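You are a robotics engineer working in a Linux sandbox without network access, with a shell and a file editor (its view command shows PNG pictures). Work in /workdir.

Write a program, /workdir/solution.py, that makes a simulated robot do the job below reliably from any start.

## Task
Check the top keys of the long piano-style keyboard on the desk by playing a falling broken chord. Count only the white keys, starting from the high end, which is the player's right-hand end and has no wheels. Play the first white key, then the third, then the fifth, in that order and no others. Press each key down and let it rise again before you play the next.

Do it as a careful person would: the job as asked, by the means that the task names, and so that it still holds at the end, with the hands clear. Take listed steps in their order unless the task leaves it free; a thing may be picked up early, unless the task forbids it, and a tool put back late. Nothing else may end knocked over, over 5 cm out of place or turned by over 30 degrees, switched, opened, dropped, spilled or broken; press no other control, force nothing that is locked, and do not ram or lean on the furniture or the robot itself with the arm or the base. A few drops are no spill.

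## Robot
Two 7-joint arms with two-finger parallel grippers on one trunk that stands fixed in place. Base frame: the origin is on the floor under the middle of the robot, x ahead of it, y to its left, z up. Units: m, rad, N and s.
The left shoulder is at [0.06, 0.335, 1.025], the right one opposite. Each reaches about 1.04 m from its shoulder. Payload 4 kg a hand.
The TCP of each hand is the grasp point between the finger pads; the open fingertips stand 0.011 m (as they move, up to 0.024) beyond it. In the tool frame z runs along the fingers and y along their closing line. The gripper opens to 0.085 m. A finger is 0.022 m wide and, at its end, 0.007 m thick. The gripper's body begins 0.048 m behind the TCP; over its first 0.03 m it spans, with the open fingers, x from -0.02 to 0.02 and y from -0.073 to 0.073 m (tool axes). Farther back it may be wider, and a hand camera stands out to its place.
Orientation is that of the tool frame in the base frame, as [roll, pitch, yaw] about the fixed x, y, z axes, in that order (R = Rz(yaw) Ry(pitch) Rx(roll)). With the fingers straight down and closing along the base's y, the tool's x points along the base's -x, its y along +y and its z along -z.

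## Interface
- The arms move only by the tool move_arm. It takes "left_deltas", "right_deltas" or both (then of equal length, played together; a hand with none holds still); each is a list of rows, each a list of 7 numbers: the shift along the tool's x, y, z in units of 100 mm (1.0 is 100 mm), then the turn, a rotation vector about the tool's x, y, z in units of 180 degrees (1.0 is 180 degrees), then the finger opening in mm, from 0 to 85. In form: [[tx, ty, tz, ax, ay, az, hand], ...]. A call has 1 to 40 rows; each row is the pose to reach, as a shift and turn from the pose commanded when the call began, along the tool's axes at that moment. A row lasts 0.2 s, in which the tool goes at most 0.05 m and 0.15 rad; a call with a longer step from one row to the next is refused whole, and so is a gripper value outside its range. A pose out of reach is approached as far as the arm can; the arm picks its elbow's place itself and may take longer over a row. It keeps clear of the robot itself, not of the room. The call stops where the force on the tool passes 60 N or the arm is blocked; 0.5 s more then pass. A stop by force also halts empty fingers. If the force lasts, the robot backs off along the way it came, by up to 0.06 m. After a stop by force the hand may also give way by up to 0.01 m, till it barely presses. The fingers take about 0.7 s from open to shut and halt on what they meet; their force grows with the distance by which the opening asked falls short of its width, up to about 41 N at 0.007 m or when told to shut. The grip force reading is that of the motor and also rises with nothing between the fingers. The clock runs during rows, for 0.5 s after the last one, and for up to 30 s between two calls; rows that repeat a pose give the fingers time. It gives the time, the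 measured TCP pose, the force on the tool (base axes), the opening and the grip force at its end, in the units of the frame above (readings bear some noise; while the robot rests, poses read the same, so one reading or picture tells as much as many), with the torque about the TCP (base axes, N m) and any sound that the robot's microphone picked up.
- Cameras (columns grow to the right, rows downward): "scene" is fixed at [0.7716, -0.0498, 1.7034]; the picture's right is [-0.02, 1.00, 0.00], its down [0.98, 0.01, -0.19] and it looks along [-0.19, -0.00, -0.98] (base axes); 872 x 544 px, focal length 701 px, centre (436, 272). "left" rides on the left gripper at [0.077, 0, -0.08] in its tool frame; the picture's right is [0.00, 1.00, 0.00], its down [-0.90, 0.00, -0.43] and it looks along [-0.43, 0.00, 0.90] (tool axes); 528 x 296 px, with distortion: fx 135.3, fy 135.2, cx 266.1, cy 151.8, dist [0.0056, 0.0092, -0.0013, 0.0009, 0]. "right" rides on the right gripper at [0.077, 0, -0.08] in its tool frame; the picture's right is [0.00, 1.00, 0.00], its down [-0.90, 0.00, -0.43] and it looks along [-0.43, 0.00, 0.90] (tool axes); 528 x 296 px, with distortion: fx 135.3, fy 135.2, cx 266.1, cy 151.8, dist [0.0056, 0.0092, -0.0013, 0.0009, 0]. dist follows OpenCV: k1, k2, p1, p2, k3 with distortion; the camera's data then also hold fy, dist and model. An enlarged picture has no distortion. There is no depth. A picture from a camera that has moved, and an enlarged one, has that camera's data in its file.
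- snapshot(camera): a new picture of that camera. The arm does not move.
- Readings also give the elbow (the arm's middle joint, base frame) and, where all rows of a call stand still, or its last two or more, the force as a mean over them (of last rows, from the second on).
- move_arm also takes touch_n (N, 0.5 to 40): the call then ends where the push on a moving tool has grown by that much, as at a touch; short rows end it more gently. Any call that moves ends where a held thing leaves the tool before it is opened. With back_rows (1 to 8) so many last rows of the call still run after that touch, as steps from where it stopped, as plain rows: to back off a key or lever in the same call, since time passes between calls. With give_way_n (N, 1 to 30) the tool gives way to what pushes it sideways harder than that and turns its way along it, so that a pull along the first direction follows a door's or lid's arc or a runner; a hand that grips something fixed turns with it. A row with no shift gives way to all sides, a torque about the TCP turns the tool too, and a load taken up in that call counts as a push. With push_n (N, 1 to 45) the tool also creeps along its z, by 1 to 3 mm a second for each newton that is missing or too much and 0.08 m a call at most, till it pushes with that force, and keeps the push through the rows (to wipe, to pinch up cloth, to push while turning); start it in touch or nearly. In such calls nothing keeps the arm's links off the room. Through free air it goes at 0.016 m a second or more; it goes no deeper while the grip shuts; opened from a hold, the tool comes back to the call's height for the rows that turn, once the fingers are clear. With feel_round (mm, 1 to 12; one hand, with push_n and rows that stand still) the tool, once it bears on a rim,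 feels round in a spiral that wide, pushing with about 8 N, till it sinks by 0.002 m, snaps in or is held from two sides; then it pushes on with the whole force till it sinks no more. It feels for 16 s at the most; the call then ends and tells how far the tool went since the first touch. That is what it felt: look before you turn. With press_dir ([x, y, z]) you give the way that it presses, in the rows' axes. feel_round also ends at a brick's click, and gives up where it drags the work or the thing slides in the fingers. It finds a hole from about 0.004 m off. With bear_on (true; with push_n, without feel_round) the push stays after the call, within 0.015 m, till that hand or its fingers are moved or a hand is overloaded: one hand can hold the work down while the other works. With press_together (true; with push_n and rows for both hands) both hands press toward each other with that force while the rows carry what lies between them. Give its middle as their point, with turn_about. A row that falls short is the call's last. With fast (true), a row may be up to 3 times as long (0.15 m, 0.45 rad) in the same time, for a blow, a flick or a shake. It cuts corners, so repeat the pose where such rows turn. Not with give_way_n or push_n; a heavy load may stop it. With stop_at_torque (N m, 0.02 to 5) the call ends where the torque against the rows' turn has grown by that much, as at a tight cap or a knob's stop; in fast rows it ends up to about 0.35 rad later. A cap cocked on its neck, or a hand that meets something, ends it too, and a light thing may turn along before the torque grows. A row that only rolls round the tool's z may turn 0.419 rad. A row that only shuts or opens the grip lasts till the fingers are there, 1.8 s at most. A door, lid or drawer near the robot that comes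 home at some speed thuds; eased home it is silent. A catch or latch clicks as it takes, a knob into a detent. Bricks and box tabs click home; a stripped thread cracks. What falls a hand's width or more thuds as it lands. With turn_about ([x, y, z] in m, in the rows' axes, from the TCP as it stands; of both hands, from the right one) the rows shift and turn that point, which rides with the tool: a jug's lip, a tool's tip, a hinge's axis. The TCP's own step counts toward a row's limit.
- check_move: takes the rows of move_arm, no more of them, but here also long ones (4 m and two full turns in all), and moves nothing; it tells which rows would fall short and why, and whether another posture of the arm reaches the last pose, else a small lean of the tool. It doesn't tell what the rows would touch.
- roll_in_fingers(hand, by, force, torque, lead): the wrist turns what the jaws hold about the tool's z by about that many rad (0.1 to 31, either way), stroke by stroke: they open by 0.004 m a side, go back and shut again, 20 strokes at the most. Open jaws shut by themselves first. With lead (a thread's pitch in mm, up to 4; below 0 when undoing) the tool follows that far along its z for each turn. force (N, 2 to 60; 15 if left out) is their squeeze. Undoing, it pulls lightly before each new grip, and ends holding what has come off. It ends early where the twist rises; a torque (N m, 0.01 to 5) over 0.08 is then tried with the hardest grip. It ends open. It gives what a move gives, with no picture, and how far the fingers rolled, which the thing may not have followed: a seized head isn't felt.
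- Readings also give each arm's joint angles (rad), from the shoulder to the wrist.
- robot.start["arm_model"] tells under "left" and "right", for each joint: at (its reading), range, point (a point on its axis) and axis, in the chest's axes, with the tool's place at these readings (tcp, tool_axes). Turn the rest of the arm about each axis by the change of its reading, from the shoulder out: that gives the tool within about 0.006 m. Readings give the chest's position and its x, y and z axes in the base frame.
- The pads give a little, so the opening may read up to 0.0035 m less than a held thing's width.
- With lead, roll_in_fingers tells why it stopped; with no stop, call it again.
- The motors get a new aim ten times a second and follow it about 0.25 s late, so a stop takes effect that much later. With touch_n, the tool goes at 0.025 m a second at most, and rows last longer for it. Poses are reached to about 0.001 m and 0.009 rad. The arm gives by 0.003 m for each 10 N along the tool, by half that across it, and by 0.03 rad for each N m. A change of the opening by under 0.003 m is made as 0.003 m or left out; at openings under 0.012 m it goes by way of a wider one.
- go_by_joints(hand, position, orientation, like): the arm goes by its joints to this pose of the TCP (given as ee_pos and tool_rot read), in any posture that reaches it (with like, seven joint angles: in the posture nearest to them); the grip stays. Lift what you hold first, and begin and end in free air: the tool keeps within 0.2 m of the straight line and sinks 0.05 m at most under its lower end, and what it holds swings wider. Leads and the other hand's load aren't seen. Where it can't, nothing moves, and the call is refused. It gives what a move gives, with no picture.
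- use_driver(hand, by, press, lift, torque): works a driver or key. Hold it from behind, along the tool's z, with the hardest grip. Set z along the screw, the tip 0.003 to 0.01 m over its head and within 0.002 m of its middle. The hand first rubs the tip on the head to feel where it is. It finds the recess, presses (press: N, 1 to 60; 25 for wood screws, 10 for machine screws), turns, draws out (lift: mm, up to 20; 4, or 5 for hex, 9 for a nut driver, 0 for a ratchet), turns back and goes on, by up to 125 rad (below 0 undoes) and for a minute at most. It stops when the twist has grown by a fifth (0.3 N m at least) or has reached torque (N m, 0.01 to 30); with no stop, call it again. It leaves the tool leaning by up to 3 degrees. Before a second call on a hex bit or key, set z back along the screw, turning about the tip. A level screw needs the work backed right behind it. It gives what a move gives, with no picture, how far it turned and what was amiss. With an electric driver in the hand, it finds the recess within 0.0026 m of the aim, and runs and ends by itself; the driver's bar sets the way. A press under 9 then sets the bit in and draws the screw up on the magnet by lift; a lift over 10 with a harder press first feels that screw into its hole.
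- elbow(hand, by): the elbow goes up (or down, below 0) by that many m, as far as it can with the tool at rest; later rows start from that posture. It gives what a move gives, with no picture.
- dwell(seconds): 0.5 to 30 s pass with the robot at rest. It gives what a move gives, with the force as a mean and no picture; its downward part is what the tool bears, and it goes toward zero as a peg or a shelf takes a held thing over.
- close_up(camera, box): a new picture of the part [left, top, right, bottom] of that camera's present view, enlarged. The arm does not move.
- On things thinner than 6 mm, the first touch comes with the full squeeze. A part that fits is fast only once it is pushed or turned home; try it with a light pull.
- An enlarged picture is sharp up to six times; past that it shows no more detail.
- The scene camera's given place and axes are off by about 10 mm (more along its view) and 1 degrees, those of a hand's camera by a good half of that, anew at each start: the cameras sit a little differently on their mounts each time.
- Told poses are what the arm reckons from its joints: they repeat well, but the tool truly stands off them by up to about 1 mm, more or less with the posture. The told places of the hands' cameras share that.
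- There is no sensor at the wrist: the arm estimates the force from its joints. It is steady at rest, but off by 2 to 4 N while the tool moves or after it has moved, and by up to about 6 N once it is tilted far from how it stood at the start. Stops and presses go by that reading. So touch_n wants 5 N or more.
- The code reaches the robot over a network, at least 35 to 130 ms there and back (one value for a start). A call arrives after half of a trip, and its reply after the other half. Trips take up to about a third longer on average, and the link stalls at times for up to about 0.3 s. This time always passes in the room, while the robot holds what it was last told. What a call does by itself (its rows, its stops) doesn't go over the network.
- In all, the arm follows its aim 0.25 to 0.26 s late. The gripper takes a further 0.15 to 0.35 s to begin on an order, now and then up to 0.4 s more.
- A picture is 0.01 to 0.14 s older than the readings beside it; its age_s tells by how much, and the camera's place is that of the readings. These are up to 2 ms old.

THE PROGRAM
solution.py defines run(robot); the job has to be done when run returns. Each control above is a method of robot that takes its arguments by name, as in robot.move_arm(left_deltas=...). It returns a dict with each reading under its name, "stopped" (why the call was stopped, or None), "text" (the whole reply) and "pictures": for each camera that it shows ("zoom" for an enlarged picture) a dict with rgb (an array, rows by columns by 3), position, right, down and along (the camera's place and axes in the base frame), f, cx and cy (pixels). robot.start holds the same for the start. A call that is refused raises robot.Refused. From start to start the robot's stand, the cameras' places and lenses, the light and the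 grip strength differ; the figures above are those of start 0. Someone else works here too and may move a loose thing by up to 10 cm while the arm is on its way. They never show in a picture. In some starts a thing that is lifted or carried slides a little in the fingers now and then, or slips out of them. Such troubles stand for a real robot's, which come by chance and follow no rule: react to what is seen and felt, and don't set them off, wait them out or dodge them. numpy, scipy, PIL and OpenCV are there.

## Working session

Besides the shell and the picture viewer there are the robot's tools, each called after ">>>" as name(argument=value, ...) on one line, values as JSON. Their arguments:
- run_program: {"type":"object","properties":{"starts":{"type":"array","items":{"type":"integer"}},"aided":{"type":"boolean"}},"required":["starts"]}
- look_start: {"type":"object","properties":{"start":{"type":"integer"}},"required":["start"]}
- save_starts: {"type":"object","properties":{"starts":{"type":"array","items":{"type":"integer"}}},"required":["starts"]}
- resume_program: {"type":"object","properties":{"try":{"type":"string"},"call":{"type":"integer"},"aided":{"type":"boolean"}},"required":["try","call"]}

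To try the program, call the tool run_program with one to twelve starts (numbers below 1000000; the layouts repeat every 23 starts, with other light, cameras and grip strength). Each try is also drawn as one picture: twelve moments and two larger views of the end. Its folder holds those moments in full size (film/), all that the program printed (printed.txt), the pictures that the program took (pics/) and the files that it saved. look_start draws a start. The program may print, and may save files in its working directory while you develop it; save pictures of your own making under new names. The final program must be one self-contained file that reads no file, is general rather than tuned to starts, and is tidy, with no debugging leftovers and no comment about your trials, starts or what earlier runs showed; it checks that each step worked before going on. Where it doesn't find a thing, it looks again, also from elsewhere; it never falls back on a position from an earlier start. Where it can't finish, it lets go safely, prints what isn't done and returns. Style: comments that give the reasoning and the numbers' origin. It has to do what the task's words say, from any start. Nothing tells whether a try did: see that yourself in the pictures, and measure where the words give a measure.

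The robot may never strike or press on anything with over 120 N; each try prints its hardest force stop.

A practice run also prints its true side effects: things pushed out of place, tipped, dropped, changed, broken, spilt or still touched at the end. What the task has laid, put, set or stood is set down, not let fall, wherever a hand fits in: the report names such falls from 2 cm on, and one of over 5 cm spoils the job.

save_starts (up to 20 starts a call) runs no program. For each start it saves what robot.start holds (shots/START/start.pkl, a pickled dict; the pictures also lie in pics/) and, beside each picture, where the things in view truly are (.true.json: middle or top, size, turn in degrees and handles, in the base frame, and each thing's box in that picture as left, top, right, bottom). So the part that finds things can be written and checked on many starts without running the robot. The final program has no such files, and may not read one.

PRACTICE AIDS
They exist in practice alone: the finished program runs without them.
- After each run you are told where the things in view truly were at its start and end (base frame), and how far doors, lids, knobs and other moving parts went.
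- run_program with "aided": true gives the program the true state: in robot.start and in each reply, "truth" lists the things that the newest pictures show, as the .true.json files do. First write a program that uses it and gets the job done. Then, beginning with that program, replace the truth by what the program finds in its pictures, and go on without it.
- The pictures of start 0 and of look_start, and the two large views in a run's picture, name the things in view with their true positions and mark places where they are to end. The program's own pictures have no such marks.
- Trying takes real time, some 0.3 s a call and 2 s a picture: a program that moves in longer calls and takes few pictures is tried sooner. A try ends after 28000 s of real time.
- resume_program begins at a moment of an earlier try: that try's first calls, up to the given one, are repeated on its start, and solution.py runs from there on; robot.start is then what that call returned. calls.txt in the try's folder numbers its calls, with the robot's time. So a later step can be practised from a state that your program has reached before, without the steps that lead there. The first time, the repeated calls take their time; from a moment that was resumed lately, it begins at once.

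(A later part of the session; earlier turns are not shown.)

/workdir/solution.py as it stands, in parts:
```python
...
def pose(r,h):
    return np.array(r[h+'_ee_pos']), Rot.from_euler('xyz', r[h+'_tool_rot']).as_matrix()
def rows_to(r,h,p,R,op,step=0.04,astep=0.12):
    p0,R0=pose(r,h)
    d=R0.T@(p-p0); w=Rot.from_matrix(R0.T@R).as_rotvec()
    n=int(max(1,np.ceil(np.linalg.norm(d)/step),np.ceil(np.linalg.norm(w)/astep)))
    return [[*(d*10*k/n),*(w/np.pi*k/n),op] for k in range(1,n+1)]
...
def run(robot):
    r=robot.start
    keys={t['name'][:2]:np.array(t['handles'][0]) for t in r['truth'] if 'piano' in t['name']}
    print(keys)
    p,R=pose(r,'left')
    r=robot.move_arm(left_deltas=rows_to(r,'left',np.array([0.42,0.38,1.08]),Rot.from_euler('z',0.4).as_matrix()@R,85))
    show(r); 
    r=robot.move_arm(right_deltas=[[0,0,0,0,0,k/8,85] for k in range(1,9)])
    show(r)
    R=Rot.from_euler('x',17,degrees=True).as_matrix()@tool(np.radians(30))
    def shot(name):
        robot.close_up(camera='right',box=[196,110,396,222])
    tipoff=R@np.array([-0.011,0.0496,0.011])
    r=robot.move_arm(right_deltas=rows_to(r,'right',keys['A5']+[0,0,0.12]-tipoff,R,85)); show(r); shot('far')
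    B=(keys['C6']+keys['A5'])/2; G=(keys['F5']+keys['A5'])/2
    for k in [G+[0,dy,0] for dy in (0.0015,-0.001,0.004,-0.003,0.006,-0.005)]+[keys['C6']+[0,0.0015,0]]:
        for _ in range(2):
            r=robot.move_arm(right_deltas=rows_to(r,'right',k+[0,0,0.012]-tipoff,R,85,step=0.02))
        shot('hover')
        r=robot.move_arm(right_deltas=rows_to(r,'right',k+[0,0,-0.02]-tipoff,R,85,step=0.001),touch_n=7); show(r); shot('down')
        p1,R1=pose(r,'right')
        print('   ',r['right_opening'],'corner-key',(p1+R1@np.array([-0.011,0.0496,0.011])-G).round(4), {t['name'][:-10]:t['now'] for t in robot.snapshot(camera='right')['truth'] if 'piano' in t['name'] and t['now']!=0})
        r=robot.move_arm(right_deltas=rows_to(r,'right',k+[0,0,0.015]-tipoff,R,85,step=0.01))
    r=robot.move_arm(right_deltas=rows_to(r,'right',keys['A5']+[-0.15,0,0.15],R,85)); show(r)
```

```bash
cd /workdir/runs/006_start1/pics; ls | grep zoom.png | tr '\n' ' '; cat ../calls.txt | head -20; python3 -c "
import cv2,numpy as np,glob
f=sorted(glob.glob('*zoom.png'))
z=[cv2.imread(f[i]) for i in (0,1,2,9,10,13,14,12)]
cv2.imwrite('/tmp/a.png',np.vstack([np.hstack(z[i:i+2]) for i in (0,2,4,6)]))
"
```

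```text
005_zoom.png 008_zoom.png 011_zoom.png 016_zoom.png 019_zoom.png 024_zoom.png 027_zoom.png 032_zoom.png 035_zoom.png 040_zoom.png 043_zoom.png 048_zoom.png 051_zoom.png 056_zoom.png 059_zoom.png 1 1.8 s move_arm
2 4.7 s move_arm
3 7.5 s move_arm
4 7.6 s close_up
5 9.5 s move_arm
6 10.3 s move_arm
7 10.5 s close_up
8 17.8 s move_arm
9 17.9 s close_up
10 18.0 s snapshot
11 19.3 s move_arm
12 20.1 s move_arm
13 21.0 s move_arm
14 21.1 s close_up
15 28.4 s move_arm
16 28.6 s close_up
17 28.7 s snapshot
18 29.9 s move_arm
19 30.8 s move_arm
20 31.7 s move_arm
```

View /tmp/a.png

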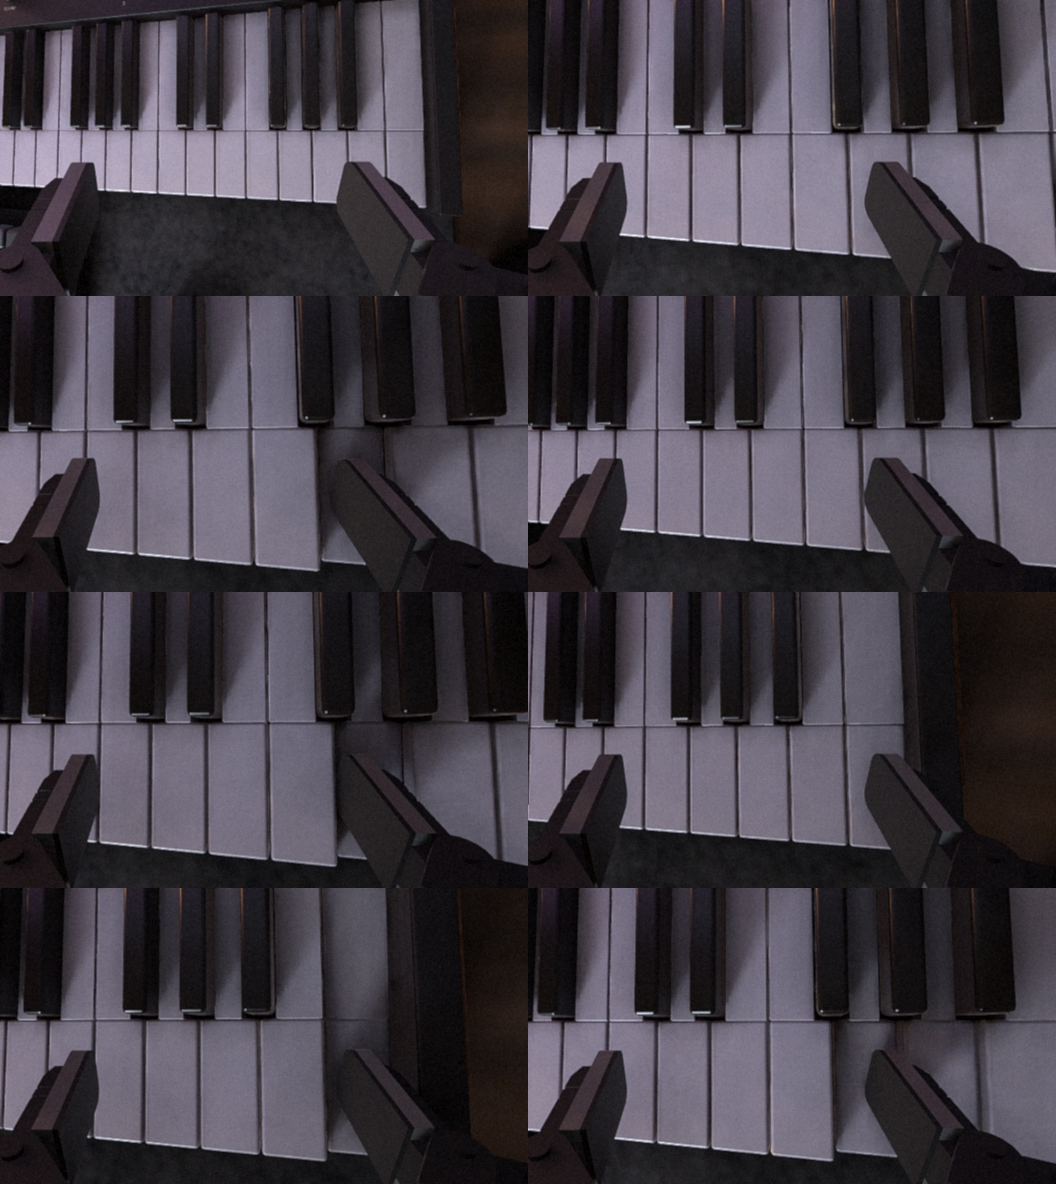

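```bash
cd /workdir; python3 - <<'E'
s=open('solution.py').read()
i=s.index("    for k in [G+")
s=s[:i]+'''    def st(r):
        p1,R1=pose(r,'right')
        print(r['t'],((p1+R1@np.array([-0.011,0.0496,0.011])-keys['A5'])*1000).round(1),r['right_ft_force'],r.get('heard'),(r['stopped'] or '')[:20], {t['name'][:-10]:t['now'] for t in r['truth'] if 'piano' in t['name'] and t['now']!=0})
    k=keys['A5']+[0,0.0015,0]
    for _ in range(2):
        r=robot.move_arm(right_deltas=rows_to(r,'right',k+[0,0,0.002]-tipoff,R,85,step=0.02))
    robot.snapshot(camera='right')
    def dz(d,n=1,**kw):
        v=R.T@np.array([0,0,d])*10
        return robot.move_arm(right_deltas=[[*(v*i/n),0,0,0,85] for i in range(1,n+1)],**kw)
    for d in [-0.002]*2+[-0.0007]*15+[0.0007]*5+[-0.0007]*4+[0.001]*7+[-0.001]*6+[0.02]:
        r=dz(d); st(r)
'''
open('solution.py','w').write(s)
E
```

```text
(no output)
```

>>> run_program(starts=[1], aided=true)

```text
start 1: the program ran to its end; ended at 47 s after 47 calls; force stops 0; side effects: none; picture: runs/007_start1/film.png
truly, at the start (base frame, m): C6 piano key middle [0.882, -0.045, 0.791], turned to -0.0 degrees (shut 0.0, open 3.0); A5 piano key middle [0.87, 0.001, 0.791], turned to -0.0 degrees (shut 0.0, open 3.0); F5 piano key middle [0.877, 0.048, 0.791], turned to -0.0 degrees (shut 0.0, open 3.0); shortcut pad solo button middle [0.688, -0.158, 0.806], slid to -0.0 (shut 0.0, open 0.002); shortcut pad mono button middle [0.688, -0.158, 0.786], slid to -0.0 (shut 0.0, open 0.002); shortcut pad mute button middle [0.708, -0.142, 0.806], slid to -0.0 (shut 0.0, open 0.002); shortcut pad new button middle [0.708, -0.142, 0.786], slid to -0.0 (shut 0.0, open 0.002); shortcut pad next button middle [0.688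, -0.158, 0.766], slid to -0.0 (shut 0.0, open 0.002); shortcut pad mark button middle [0.729, -0.126, 0.806], slid to -0.0 (shut 0.0, open 0.002); shortcut pad back button middle [0.708, -0.142, 0.766], slid to -0.0 (shut 0.0, open 0.002); shortcut pad middle [0.735, -0.155, 0.789], turned -142.0 degrees; shortcut pad bounce button middle [0.729, -0.126, 0.786], slid to -0.0 (shut 0.0, open 0.002); shortcut pad click button middle [0.749, -0.11, 0.806], slid to -0.0 (shut 0.0, open 0.002); shortcut pad zoom button middle [0.729, -0.126, 0.766], slid to -0.0 (shut 0.0, open 0.002); shortcut pad arm button middle [0.749, -0.11, 0.786], slid to -0.0 (shut 0.0, open 0.002); Right typing key middle [0.68, 0.231, 0.775], slid to -0.0 (shut 0.0, open 0.004)
truly, at the end (base frame, m): C6 piano key middle [0.882, -0.045, 0.791], turned to -0.0 degrees (shut 0.0, open 3.0); A5 piano key middle [0.87, 0.001, 0.791], turned to -0.0 degrees (shut 0.0, open 3.0); F5 piano key middle [0.877, 0.048, 0.791], turned to -0.0 degrees (shut 0.0, open 3.0); G5 piano key middle [0.87, 0.023, 0.791], turned to -0.0 degrees (shut 0.0, open 3.0); E5 piano key middle [0.877, 0.067, 0.791], turned to -0.0 degrees (shut 0.0, open 3.0); D5 piano key middle [0.87, 0.092, 0.791], turned to -0.0 degrees (shut 0.0, open 3.0); F sharp 5 piano key middle [0.907, 0.035, 0.795], turned to -0.0 degrees (shut 0.0, open 3.0); D sharp 5 piano key middle [0.907, 0.08, 0.795], turned to -0.0 degrees (shut 0.0, open 3.0); G sharp 5 piano key middle [0.907, 0.012, 0.795], turned to -0.0 degrees (shut 0.0, open 3.0); C5 piano key middle [0.877, 0.116, 0.791], turned to -0.0 degrees (shut 0.0, open 3.0); B5 piano key middle [0.877, -0.024, 0.791], turned to -0.0 degrees (shut 0.0, open 3.0); C sharp 5 piano key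 middle [0.907, 0.103, 0.795], turned to -0.0 degrees (shut 0.0, open 3.0); A sharp 5 piano key middle [0.907, -0.011, 0.795], turned to -0.0 degrees (shut 0.0, open 3.0); B4 piano key middle [0.877, 0.136, 0.791], turned to -0.0 degrees (shut 0.0, open 3.0); A4 piano key middle [0.87, 0.16, 0.791], turned to -0.0 degrees (shut 0.0, open 3.0); A sharp 4 piano key middle [0.907, 0.149, 0.795], turned to -0.0 degrees (shut 0.0, open 3.0)
truly, parts that move: C6 piano key turns from 0 (shut) to 3 (open) degrees: -0 at the start, -0 to -0 on the way, -0 at the end; A5 piano key turns from 0 (shut) to 3 (open) degrees: -0 at the start, -0 to 3.2 on the way, -0 at the end; F5 piano key turns from 0 (shut) to 3 (open) degrees: -0 at the start, -0 to -0 on the way, -0 at the end; shortcut pad solo button slides from 0 (shut) to 2 (open) mm: -0 at the start, -0 to -0 on the way, -0 at the end; shortcut pad mono button slides from 0 (shut) to 2 (open) mm: -0 at the start, -0 to -0 on the way, -0 at the end; shortcut pad mute button slides from 0 (shut) to 2 (open) mm: -0 at the start, -0 to -0 on the way, -0 at the end; shortcut pad new button slides from 0 (shut) to 2 (open) mm: -0 at the start, -0 to -0 on the way, -0 at the end; shortcut pad next button slides from 0 (shut) to 2 (open) mm: -0 at the start, -0 to -0 on the way, -0 at the end
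1.6, 0.7] [0.2251, -0.0501, 1.2919] None 
8.1 [0.8379, 0.045, 0.9463] [-2.798, -0.492, -0.164] [-1.1, -1.0, -2.0] [0.3791, -0.088, 1.1542] None 
12.8 [-0.6  2.  -0.6] [-0.7, 0.1, -2.0] None  {}
13.6 [-0.5  1.9 -2. ] [-1.0, -0.5, -0.4] None  {'A5': 0.4}
14.5 [-0.2  1.7 -3.1] [-1.7, -0.5, -0.8] None  {'A5': 0.8}
15.3 [-0.2  1.7 -3.1] [-1.6, -0.5, -0.7] None  {'A5': 0.8}
16.1 [-0.4  1.8 -4.2] [-1.5, -1.0, 0.0] None  {'A5': 1.1}
17.0 [-0.5  1.6 -5. ] [-0.5, -1.3, 0.4] None  {'A5': 1.4}
17.8 [-0.6  1.6 -5.1] [-0.7, -1.2, 0.3] None  {'A5': 1.5}
18.7 [-0.6  1.7 -6.2] [-0.8, -0.9, -0.2] None  {'A5': 1.8}
19.5 [-0.5  1.8 -7. ] [-1.2, -1.1, 0.1] click  {'A5': 2.1}
20.4 [-0.5  1.7 -8. ] [-0.7, -0.9, -1.5] None  {'A5': 2.4}
21.2 [-0.5  1.7 -8.1] [-0.7, -0.8, -1.4] None  {'A5': 2.5}
22.1 [-0.6  1.7 -8.8] [-0.9, -1.4, -1.5] None  {'A5': 2.7}
22.9 [-0.4  1.7 -9.7] [-0.8, -1.7, -1.4] None  {'A5': 3.1}
23.8 [ -0.4   1.7 -10.2] [-1.1, -1.8, -0.6] None  {'A5': 3.2}
24.9 [  0.1   1.7 -10.4] [0.0, -1.3, 0.7] None  {'A5': 3.2}
25.8 [  0.1   1.6 -10.7] [-0.6, -1.0, 1.3] None  {'A5': 3.2}
26.6 [  0.2   1.3 -11. ] [-0.7, -1.5, 1.9] None  {'A5': 3.2}
27.5 [  0.1   1.5 -11. ] [-0.9, -2.1, 1.7] None  {'A5': 3.2}
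28.3 [  0.1   1.6 -10.9] [-0.9, -1.9, 1.6] None  {'A5': 3.2}
29.1 [  0.    1.6 -10.7] [-0.8, -1.5, 0.6] None  {'A5': 3.2}
30.0 [ -0.    1.8 -10.4] [-0.8, -1.4, 0.0] None  {'A5': 3.2}
30.8 [-0.3  1.8 -9.8] [-1.5, -1.9, -0.7] None  {'A5': 3.0}
31.7 [ 0.5  1.8 -9.8] [-1.4, -1.6, -0.2] None  {'A5': 3.1}
32.5 [  0.3   1.8 -10.2] [-1.5, -1.2, 0.7] None  {'A5': 3.2}
33.4 [  0.3   1.7 -10.4] [-1.2, -1.0, 1.5] None  {'A5': 3.2}
34.4 [  0.4   1.6 -10.8] [-1.1, -1.0, 2.6] None  {'A5': 3.2}
35.2 [  0.3   1.6 -10.7] [-1.1, -1.0, 2.3] None  {'A5': 3.2}
36.1 [  0.2   1.6 -10.4] [-0.7, -0.8, 1.4] None  {'A5': 3.2}
36.9 [-0.1  1.4 -9.6] [-1.9, -2.0, -0.4] None  {'A5': 3.0}
37.8 [ 0.7  2.2 -8.3] [-0.4, 0.7, -0.5] None  {'A5': 2.6}
38.7 [ 0.4  1.8 -6.7] [-0.9, -0.9, 0.1] None  {'A5': 2.1}
39.5 [ 0.4  1.8 -6.6] [-0.8, -0.9, 0.1] None  {'A5': 2.0}
40.3 [ 0.2  2.  -5.2] [-1.2, -1.0, -0.6] None  {'A5': 1.6}
41.2 [ 0.6  1.8 -6.1] [-0.2, -0.9, -1.4] None  {'A5': 1.8}
42.0 [ 0.2  1.5 -7.5] [-0.1, -2.6, -1.5] None  {'A5': 2.3}
42.9 [ 0.2  1.9 -8. ] [0.4, -1.4, -1.3] None  {'A5': 2.4}
43.7 [ 0.3  1.8 -8.9] [0.1, -0.9, -1.2] None  {'A5': 2.8}
44.5 [ 0.3  1.9 -9.9] [0.1, -1.1, -0.1] None  {'A5': 3.1}
45.4 [  0.3   1.9 -10.3] [0.0, -1.1, 0.3] None  {'A5': 3.2}
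47.0 [0.5 2.2 9.9] [0.0, -0.2, -2.2] None  {}
```

```bash
cd /workdir; python3 - <<'E'
s=open('solution.py').read()
i=s.index("    k=keys['A5']+[0,0.0015,0]")
s=s[:i]+'''    robot.snapshot(camera='right')
    for step in (0.001,0.002):
      for dy in (0.0015,0.0,0.003,0.0015,0.0045,0.006,0.006,0.007):
        for k0 in (G,keys['A5']):
            k=k0+[0,dy,0]
            for _ in range(2):
                r=robot.move_arm(right_deltas=rows_to(r,'right',k+[0,0,0.008]-tipoff,R,85,step=0.02))
            r=robot.move_arm(right_deltas=rows_to(r,'right',k+[0,0,-0.02]-tipoff,R,85,step=step),touch_n=6)
            p1,R1=pose(r,'right')
            print(step,dy,((p1+R1@np.array([-0.011,0.0496,0.011])-k0)*1000).round(1),r['right_ft_force'],r.get('heard'),(r['stopped'] or '')[11:18], {t['name'][:-10]:t['now'] for t in r['truth'] if 'piano' in t['name'] and t['now']!=0},end=' ')
            r=robot.move_arm(right_deltas=rows_to(r,'right',k+[0,0,0.012]-tipoff,R,85,step=0.01))
            print(r.get('heard'))
'''
open('solution.py','w').write(s)
E
```

```text
(no output)
```

>>> run_program(starts=[1], aided=true)

```text
start 1: the program ran to its end; ended at 261 s after 133 calls; force stops 0; side effects: none; picture: runs/008_start1/film.png
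truly, at the start (base frame, m): C6 piano key middle [0.882, -0.045, 0.791], turned to -0.0 degrees (shut 0.0, open 3.0); A5 piano key middle [0.87, 0.001, 0.791], turned to -0.0 degrees (shut 0.0, open 3.0); F5 piano key middle [0.877, 0.048, 0.791], turned to -0.0 degrees (shut 0.0, open 3.0); shortcut pad solo button middle [0.688, -0.158, 0.806], slid to -0.0 (shut 0.0, open 0.002); shortcut pad mono button middle [0.688, -0.158, 0.786], slid to -0.0 (shut 0.0, open 0.002); shortcut pad mute button middle [0.708, -0.142, 0.806], slid to -0.0 (shut 0.0, open 0.002); shortcut pad new button middle [0.708, -0.142, 0.786], slid to -0.0 (shut 0.0, open 0.002); shortcut pad next button middle [0.688, -0.158, 0.766], slid to -0.0 (shut 0.0, open 0.002); shortcut pad mark button middle [0.729, -0.126, 0.806], slid to -0.0 (shut 0.0, open 0.002); shortcut pad back button middle [0.708, -0.142, 0.766], slid to -0.0 (shut 0.0, open 0.002); shortcut pad middle [0.735, -0.155, 0.789], turned -142.0 degrees; shortcut pad bounce button middle [0.729, -0.126, 0.786], slid to -0.0 (shut 0.0, open 0.002); shortcut pad click button middle [0.749, -0.11, 0.806], slid to -0.0 (shut 0.0, open 0.002); shortcut pad zoom button middle [0.729, -0.126, 0.766], slid to -0.0 (shut 0.0, open 0.002); shortcut pad arm button middle [0.749, -0.11, 0.786], slid to -0.0 (shut 0.0, open 0.002); Right typing key middle [0.68, 0.231, 0.775], slid to -0.0 (shut 0.0, open 0.004)
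truly, at the end (base frame, m): C6 piano key middle [0.882, -0.045, 0.791], turned to -0.0 degrees (shut 0.0, open 3.0); A5 piano key middle [0.87, 0.001, 0.791], turned to -0.0 degrees (shut 0.0, open 3.0); F5 piano key middle [0.877, 0.048, 0.791], turned to -0.0 degrees (shut 0.0, open 3.0); G5 piano key middle [0.87, 0.024, 0.791], turned to -0.0 degrees (shut 0.0, open 3.0); E5 piano key middle [0.877, 0.068, 0.791], turned to -0.0 degrees (shut 0.0, open 3.0); D5 piano key middle [0.87, 0.092, 0.791], turned to -0.0 degrees (shut 0.0, open 3.0); F sharp 5 piano key middle [0.908, 0.035, 0.795], turned to -0.0 degrees (shut 0.0, open 3.0); D sharp 5 piano key middle [0.908, 0.081, 0.795], turned to -0.0 degrees (shut 0.0, open 3.0); C5 piano key middle [0.877, 0.117, 0.791], turned to -0.0 degrees (shut 0.0, open 3.0); G sharp 5 piano key middle [0.908, 0.012, 0.795], turned to -0.0 degrees (shut 0.0, open 3.0); B5 piano key middle [0.877, -0.024, 0.791], turned to -0.0 degrees (shut 0.0, open 3.0); C sharp 5 piano key middle [0.908, 0.103, 0.795], turned to -0.0 degrees (shut 0.0, open 3.0); A sharp 5 piano key middle [0.908, -0.011, 0.795], turned to -0.0 degrees (shut 0.0, open 3.0); B4 piano key middle [0.877, 0.136, 0.791], turned to -0.0 degrees (shut 0.0, open 3.0); A4 piano key middle [0.87, 0.16, 0.791], turned to -0.0 degrees (shut 0.0, open 3.0); A sharp 4 piano key middle [0.908, 0.149, 0.795], turned to -0.0 degrees (shut 0.0, open 3.0)
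truly, parts that move: C6 piano key turns from 0 (shut) to 3 (open) degrees: -0 at the start, -0 to -0 on the way, -0 at the end; A5 piano key turns from 0 (shut) to 3 (open) degrees: -0 at the start, -0 to 3.2 on the way, -0 at the end; F5 piano key turns from 0 (shut) to 3 (open) degrees: -0 at the start, -0 to 2.9 on the way, -0 at the end; shortcut pad solo button slides from 0 (shut) to 2 (open) mm: -0 at the start, -0 to -0 on the way, -0 at the end; shortcut pad mono button slides from 0 (shut) to 2 (open) mm: -0 at the start, -0 to -0 on the way, -0 at the end; shortcut pad mute button slides from 0 (shut) to 2 (open) mm: -0 at the start, -0 to -0 on the way, -0 at the end; shortcut pad new button slides from 0 (shut) to 2 (open) mm: -0 at the start, -0 to -0 on the way, -0 at the end; shortcut pad next button slides from 0 (shut) to 2 (open) mm: -0 at the start, -0 to -0 on the way, -0 at the end
, 1.1] click row 25  {'G5': 3.2} None
0.001 0.0 [ -0.2  -0.2 -10.6] [-1.1, -0.4, 2.2] click row 27  {'A5': 3.2} None
0.001 0.003 [ -0.8   2.7 -10.9] [-0.1, -0.2, 1.5] click row 26  {'G5': 3.2} None
0.001 0.003 [  0.6   0.4 -12.2] [-1.1, -2.3, 0.5] click row 30  {'A5': 3.2} None
0.001 0.0015 [  0.6   1.8 -10.3] [0.2, -1.0, 1.2] click row 25  {'G5': 3.2} None
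0.001 0.0015 [  0.3   0.9 -10.6] [-1.4, -1.0, 0.5] click row 25  {'A5': 3.2} None
0.001 0.0045 [ -0.3   4.3 -11. ] [-0.9, -1.5, 2.5] click row 28  {'G5': 3.2} None
0.001 0.0045 [  0.2   3.3 -11.2] [-0.6, -2.4, 1.5] click row 28  {'A5': 3.2} None
0.001 0.006 [ -0.4   5.3 -10.6] [-0.6, -1.0, 1.8] click row 26  {'G5': 3.2} None
0.001 0.006 [ -0.1   6.  -10.7] [-1.7, -2.2, 2.1] click, click row 26  {'A5': 3.2, 'G5': 2.6} None
0.001 0.006 [ -1.1   5.3 -11. ] [-0.5, -1.8, 1.2] click row 26  {'G5': 3.2} None
0.001 0.006 [  0.4   5.7 -10.4] [-0.6, -2.2, 0.7] click, click row 24  {'A5': 3.2, 'G5': 2.5} None
0.001 0.007 [ -0.3   7.  -10.4] [-1.3, -1.2, 1.2] click, click row 24  {'F5': 2.9, 'G5': 3.2} None
0.001 0.007 [  0.4   6.2 -10.3] [-0.4, -1.3, 1.1] click, click row 21  {'A5': 3.2, 'G5': 2.7} None
0.002 0.0015 [  0.4   0.9 -11.2] [-1.8, -2.0, 1.3] click row 14  {'G5': 3.2} None
0.002 0.0015 [  0.1   1.  -10.6] [-1.0, -0.8, 0.6] click row 14  {'A5': 3.2} None
0.002 0.0 [  0.1  -1.1 -10.7] [-2.4, -0.5, 0.0] click row 14  {'G5': 3.2} None
0.002 0.0 [  0.4  -0.3 -10.6] [-0.4, -1.2, 0.0] click row 14  {'A5': 3.2} None
0.002 0.003 [ -0.1   2.4 -10.7] [-1.2, -1.3, 0.5] click row 14  {'G5': 3.2} None
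0.002 0.003 [ -0.7   3.  -10.7] [-1.5, -1.4, -0.1] click row 14  {'A5': 3.2} None
0.002 0.0015 [  0.    2.  -10.4] [-0.5, -0.2, 0.8] click row 14  {'G5': 3.2} None
0.002 0.0015 [  0.4   1.  -11. ] [-2.1, -2.4, 1.2] click row 14  {'A5': 3.2} None
0.002 0.0045 [  0.1   4.5 -10.7] [-1.2, -0.1, 0.6] click row 15  {'G5': 3.2} None
0.002 0.0045 [ -0.2   4.1 -10.7] [-0.9, -0.4, 1.0] click row 13  {'A5': 3.2} None
0.002 0.006 [  0.5   5.9 -10.3] [-1.7, -1.1, 1.1] click, click row 15  {'F5': 2.7, 'G5': 3.2} None
0.002 0.006 [  0.9   2.8 -12.9] [-1.1, -3.1, 3.7] click  {'A5': 3.2} None
0.002 0.006 [  1.3   4.9 -11. ] [-2.3, -1.1, 0.5] click row 15  {'G5': 3.2} None
0.002 0.006 [  0.1   5.6 -10.6] [-0.8, -2.2, 1.6] click row 14  {'A5': 3.2} None
0.002 0.007 [  0.    6.  -10.4] [-1.5, -1.7, -0.1] click, click row 14  {'G5': 3.2} None
0.002 0.007 [  0.1   6.8 -10.7] [-0.9, -0.8, 1.9] click, click row 14  {'A5': 3.2, 'G5': 2.9} None
```

```bash
cd /workdir; python3 - <<'E'
s=open('solution.py').read()
i=s.index("    robot.snapshot(camera='right')\n    for step")
s=s[:i]+'''    robot.snapshot(camera='right')
    k0=keys['C6']
    for dy in (0.003,0.0015,0.0,-0.0015,-0.003,-0.019):
            k=k0+[0,dy,0]
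            for _ in range(2):
                r=robot.move_arm(right_deltas=rows_to(r,'right',k+[0,0,0.025]-tipoff,R,85,step=0.02))
            if dy==0.003:
                robot.close_up(camera='right',box=[300,160,388,210]); robot.close_up(camera='right',box=[176,160,264,210]); robot.close_up(camera='right',box=[290,130,430,210])
            r=robot.move_arm(right_deltas=rows_to(r,'right',k+[0,0,-0.013]-tipoff,R,85,step=0.0015),touch_n=5)
            p1,R1=pose(r,'right')
            print(dy,((p1+R1@np.array([-0.011,0.0496,0.011])-k0)*1000).round(1),r['right_ft_force'],r['right_opening'],r.get('heard'),(r['stopped'] or '')[11:18], {t['name'][:-10]:t['now'] for t in r['truth'] if 'piano' in t['name'] and t['now']!=0},end=' ')
            if dy==0.0015: robot.close_up(camera='right',box=[290,130,430,210]); robot.snapshot(camera='right')
            r=robot.move_arm(right_deltas=rows_to(r,'right',k+[0,0,0.025]-tipoff,R,85,step=0.01))
            print(r.get('heard'))
'''
open('solution.py','w').write(s)
import pickle
for i in range(23):
    d=pickle.load(open(f'shots/{i}/start.pkl','rb'))
    print(i,[(round(d['pictures'][c]['f']),d['pictures'][c]['cx'],d['pictures'][c]['cy'],d['pictures'][c]['rgb'].shape[:2],d['pictures'][c]['dist'][:2].tolist()) for c in ('right',)],d['pictures']['left']['f'],d['right_joint angles'][6],d['left_joint angles'][6])
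E
```

```text
0 [(135, 266.1, 151.8, (296, 528), [0.0056, 0.0092])] 135.3 2.447 2.471
1 [(135, 266.1, 151.8, (296, 528), [0.0056, 0.0092])] 135.3 2.473 2.77
2 [(135, 266.1, 151.8, (296, 528), [0.0056, 0.0092])] 135.3 2.342 2.536
3 [(135, 266.1, 151.8, (296, 528), [0.0056, 0.0092])] 135.3 2.409 2.52
4 [(135, 266.1, 151.8, (296, 528), [0.0056, 0.0092])] 135.3 2.485 2.295
5 [(135, 266.1, 151.8, (296, 528), [0.0056, 0.0092])] 135.3 2.473 2.773
6 [(135, 266.1, 151.8, (296, 528), [0.0056, 0.0092])] 135.3 2.569 2.51
7 [(135, 266.1, 151.8, (296, 528), [0.0056, 0.0092])] 135.3 2.471 2.534
8 [(135, 266.1, 151.8, (296, 528), [0.0056, 0.0092])] 135.3 2.515 2.539
9 [(135, 266.1, 151.8, (296, 528), [0.0056, 0.0092])] 135.3 2.318 2.594
10 [(135, 266.1, 151.8, (296, 528), [0.0056, 0.0092])] 135.3 2.503 2.721
11 [(135, 266.1, 151.8, (296, 528), [0.0056, 0.0092])] 135.3 2.506 2.512
12 [(135, 266.1, 151.8, (296, 528), [0.0056, 0.0092])] 135.3 2.391 2.389
13 [(135, 266.1, 151.8, (296, 528), [0.0056, 0.0092])] 135.3 2.443 2.717
14 [(135, 266.1, 151.8, (296, 528), [0.0056, 0.0092])] 135.3 2.349 2.412
15 [(135, 266.1, 151.8, (296, 528), [0.0056, 0.0092])] 135.3 2.349 2.531
16 [(135, 266.1, 151.8, (296, 528), [0.0056, 0.0092])] 135.3 2.47 2.346
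17 [(135, 266.1, 151.8, (296, 528), [0.0056, 0.0092])] 135.3 2.459 2.423
18 [(135, 266.1, 151.8, (296, 528), [0.0056, 0.0092])] 135.3 2.621 2.59
19 [(135, 266.1, 151.8, (296, 528), [0.0056, 0.0092])] 135.3 2.489 2.543
20 [(135, 266.1, 151.8, (296, 528), [0.0056, 0.0092])] 135.3 2.583 2.583
21 [(135, 266.1, 151.8, (296, 528), [0.0056, 0.0092])] 135.3 2.461 2.456
22 [(135, 266.1, 151.8, (296, 528), [0.0056, 0.0092])] 135.3 2.552 2.525
```

>>> run_program(starts=[1], aided=true)

```text
start 1: the program ran to its end; ended at 59 s after 34 calls; force stops 0; side effects: none; picture: runs/009_start1/film.png
truly, at the start (base frame, m): C6 piano key middle [0.882, -0.045, 0.791], turned to -0.0 degrees (shut 0.0, open 3.0); A5 piano key middle [0.87, 0.001, 0.791], turned to -0.0 degrees (shut 0.0, open 3.0); F5 piano key middle [0.877, 0.048, 0.791], turned to -0.0 degrees (shut 0.0, open 3.0); shortcut pad solo button middle [0.688, -0.158, 0.806], slid to -0.0 (shut 0.0, open 0.002); shortcut pad mono button middle [0.688, -0.158, 0.786], slid to -0.0 (shut 0.0, open 0.002); shortcut pad mute button middle [0.708, -0.142, 0.806], slid to -0.0 (shut 0.0, open 0.002); shortcut pad new button middle [0.708, -0.142, 0.786], slid to -0.0 (shut 0.0, open 0.002); shortcut pad next button middle [0.688, -0.158, 0.766], slid to -0.0 (shut 0.0, open 0.002); shortcut pad mark button middle [0.729, -0.126, 0.806], slid to -0.0 (shut 0.0, open 0.002); shortcut pad back button middle [0.708, -0.142, 0.766], slid to -0.0 (shut 0.0, open 0.002); shortcut pad middle [0.735, -0.155, 0.789], turned -142.0 degrees; shortcut pad bounce button middle [0.729, -0.126, 0.786], slid to -0.0 (shut 0.0, open 0.002); shortcut pad click button middle [0.749, -0.11, 0.806], slid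 to -0.0 (shut 0.0, open 0.002); shortcut pad zoom button middle [0.729, -0.126, 0.766], slid to -0.0 (shut 0.0, open 0.002); shortcut pad arm button middle [0.749, -0.11, 0.786], slid to -0.0 (shut 0.0, open 0.002); Right typing key middle [0.68, 0.231, 0.775], slid to -0.0 (shut 0.0, open 0.004)
truly, at the end (base frame, m): C6 piano key middle [0.882, -0.045, 0.791], turned to -0.0 degrees (shut 0.0, open 3.0); A5 piano key middle [0.87, 0.001, 0.791], turned to -0.0 degrees (shut 0.0, open 3.0); F5 piano key middle [0.877, 0.048, 0.791], turned to -0.0 degrees (shut 0.0, open 3.0); B5 piano key middle [0.877, -0.024, 0.791], turned to -0.0 degrees (shut 0.0, open 3.0); G5 piano key middle [0.87, 0.023, 0.791], turned to -0.0 degrees (shut 0.0, open 3.0); A sharp 5 piano key middle [0.908, -0.011, 0.795], turned to -0.0 degrees (shut 0.0, open 3.0); G sharp 5 piano key middle [0.908, 0.012, 0.795], turned to -0.0 degrees (shut 0.0, open 3.0); F sharp 5 piano key middle [0.908, 0.035, 0.795], turned to -0.0 degrees (shut 0.0, open 3.0); E5 piano key middle [0.877, 0.067, 0.791], turned to -0.0 degrees (shut 0.0, open 3.0); D5 piano key middle [0.87, 0.092, 0.791], turned to -0.0 degrees (shut 0.0, open 3.0); D sharp 5 piano key middle [0.908, 0.08, 0.795], turned to -0.0 degrees (shut 0.0, open 3.0); shortcut pad click button middle [0.749, -0.11, 0.806], slid to -0.0 (shut 0.0, open 0.002); shortcut pad arm button middle [0.749, -0.11, 0.786], slid to -0.0 (shut 0.0, open 0.002); music keyboard fader 5 middle [0.987, -0.026, 0.818], slid to 0.012 (shut 0.0, open 0.04); C sharp 5 piano key middle [0.908, 0.103, 0.795], turned to -0.0 degrees (shut 0.0, open 3.0); shortcut pad dim button middle [0.749, -0.11, 0.766], slid to -0.0 (shut 0.0, open 0.002)
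truly, parts that move: C6 piano key turns from 0 (shut) to 3 (open) degrees: -0 at the start, -0 to 3.2 on the way, -0 at the end; A5 piano key turns from 0 (shut) to 3 (open) degrees: -0 at the start, -0 to -0 on the way, -0 at the end; F5 piano key turns from 0 (shut) to 3 (open) degrees: -0 at the start, -0 to -0 on the way, -0 at the end; shortcut pad solo button slides from 0 (shut) to 2 (open) mm: -0 at the start, -0 to -0 on the way, -0 at the end; shortcut pad mono button slides from 0 (shut) to 2 (open) mm: -0 at the start, -0 to -0 on the way, -0 at the end; shortcut pad mute button slides from 0 (shut) to 2 (open) mm: -0 at the start, -0 to -0 on the way, -0 at the end; shortcut pad new button slides from 0 (shut) to 2 (open) mm: -0 at the start, -0 to -0 on the way, -0 at the end; shortcut pad next button slides from 0 (shut) to 2 (open) mm: -0 at the start, -0 to -0 on the way, -0 at the end
{'C6': array([ 0.835, -0.045,  0.797]), 'A5': array([0.835, 0.001, 0.797]), 'F5': array([0.835, 0.046, 0.797])}
1.8 [0.5136, -0.1776, 0.9907] [3.142, 0.0, -3.141] [0.2, -1.3, 0.2] [0.2791, -0.371, 1.3819] None 
4.7 [0.5138, -0.1776, 0.9907] [-3.14, -0.002, -0.007] [0.0, -2.1, 0.3] [0.226, -0.0501, 1.2921] None 
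7.5 [0.837, 0.046, 0.9447] [-2.81, -0.494, -0.154] [0.4, -2.1, -1.8] [0.3791, -0.086, 1.1522] None 
0.003 [ -0.    3.6 -10.7] [-0.5, -1.5, 3.3] 0.085 click  {'C6': 3.2} None
0.0015 [ -0.1   1.9 -10.5] [0.1, -1.2, 1.5] 0.085 click row 26  {'C6': 3.2} None
0.0 [ -1.2   1.4 -10. ] [-1.0, 1.1, 0.7] 0.0846 click row 25  {'C6': 3.1} None
-0.0015 [-0.9  0.2 -6. ] [-0.7, 1.1, -0.4] 0.0846 click row 24  {'C6': 1.9} None
-0.003 [-0.5 -1.6 -0.4] [0.1, 1.5, -1.1] 0.0846 None row 20  {} None
-0.019 [ -0.1 -19.7  13. ] [-2.1, -1.3, 1.7] 0.085 None row 13  {} None
```

```bash
cd /workdir/runs/009_start1/pics; ls | grep png | tr '\n' ' '; cat 009_zoom.json; python3 -c "
import cv2,numpy as np,glob
f=sorted(glob.glob('*zoom.png'))
z=[cv2.imread(x) for x in f[1:5]]
z=[cv2.resize((255*(a/255.)**0.7).astype(np.uint8),(528,296)) for a in z]
cv2.imwrite('/tmp/a.png',np.vstack([np.hstack(z[i:i+2]) for i in (0,2)]))
"
```

```text
000_left.png 000_right.png 000_scene.png 005_zoom.png 006_right.png 009_zoom.png 010_zoom.png 011_zoom.png 019_zoom.png 020_right.png {"position": [0.866, -0.0298, 0.9515], "right": [-0.0057, -0.9564, -0.2921], "down": [-0.9969, 0.0286, -0.074], "along": [0.0791, 0.2909, -0.9535], "f": 801.5, "cx": -193.0, "cy": -48.8, "age_s": 0.051}
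```

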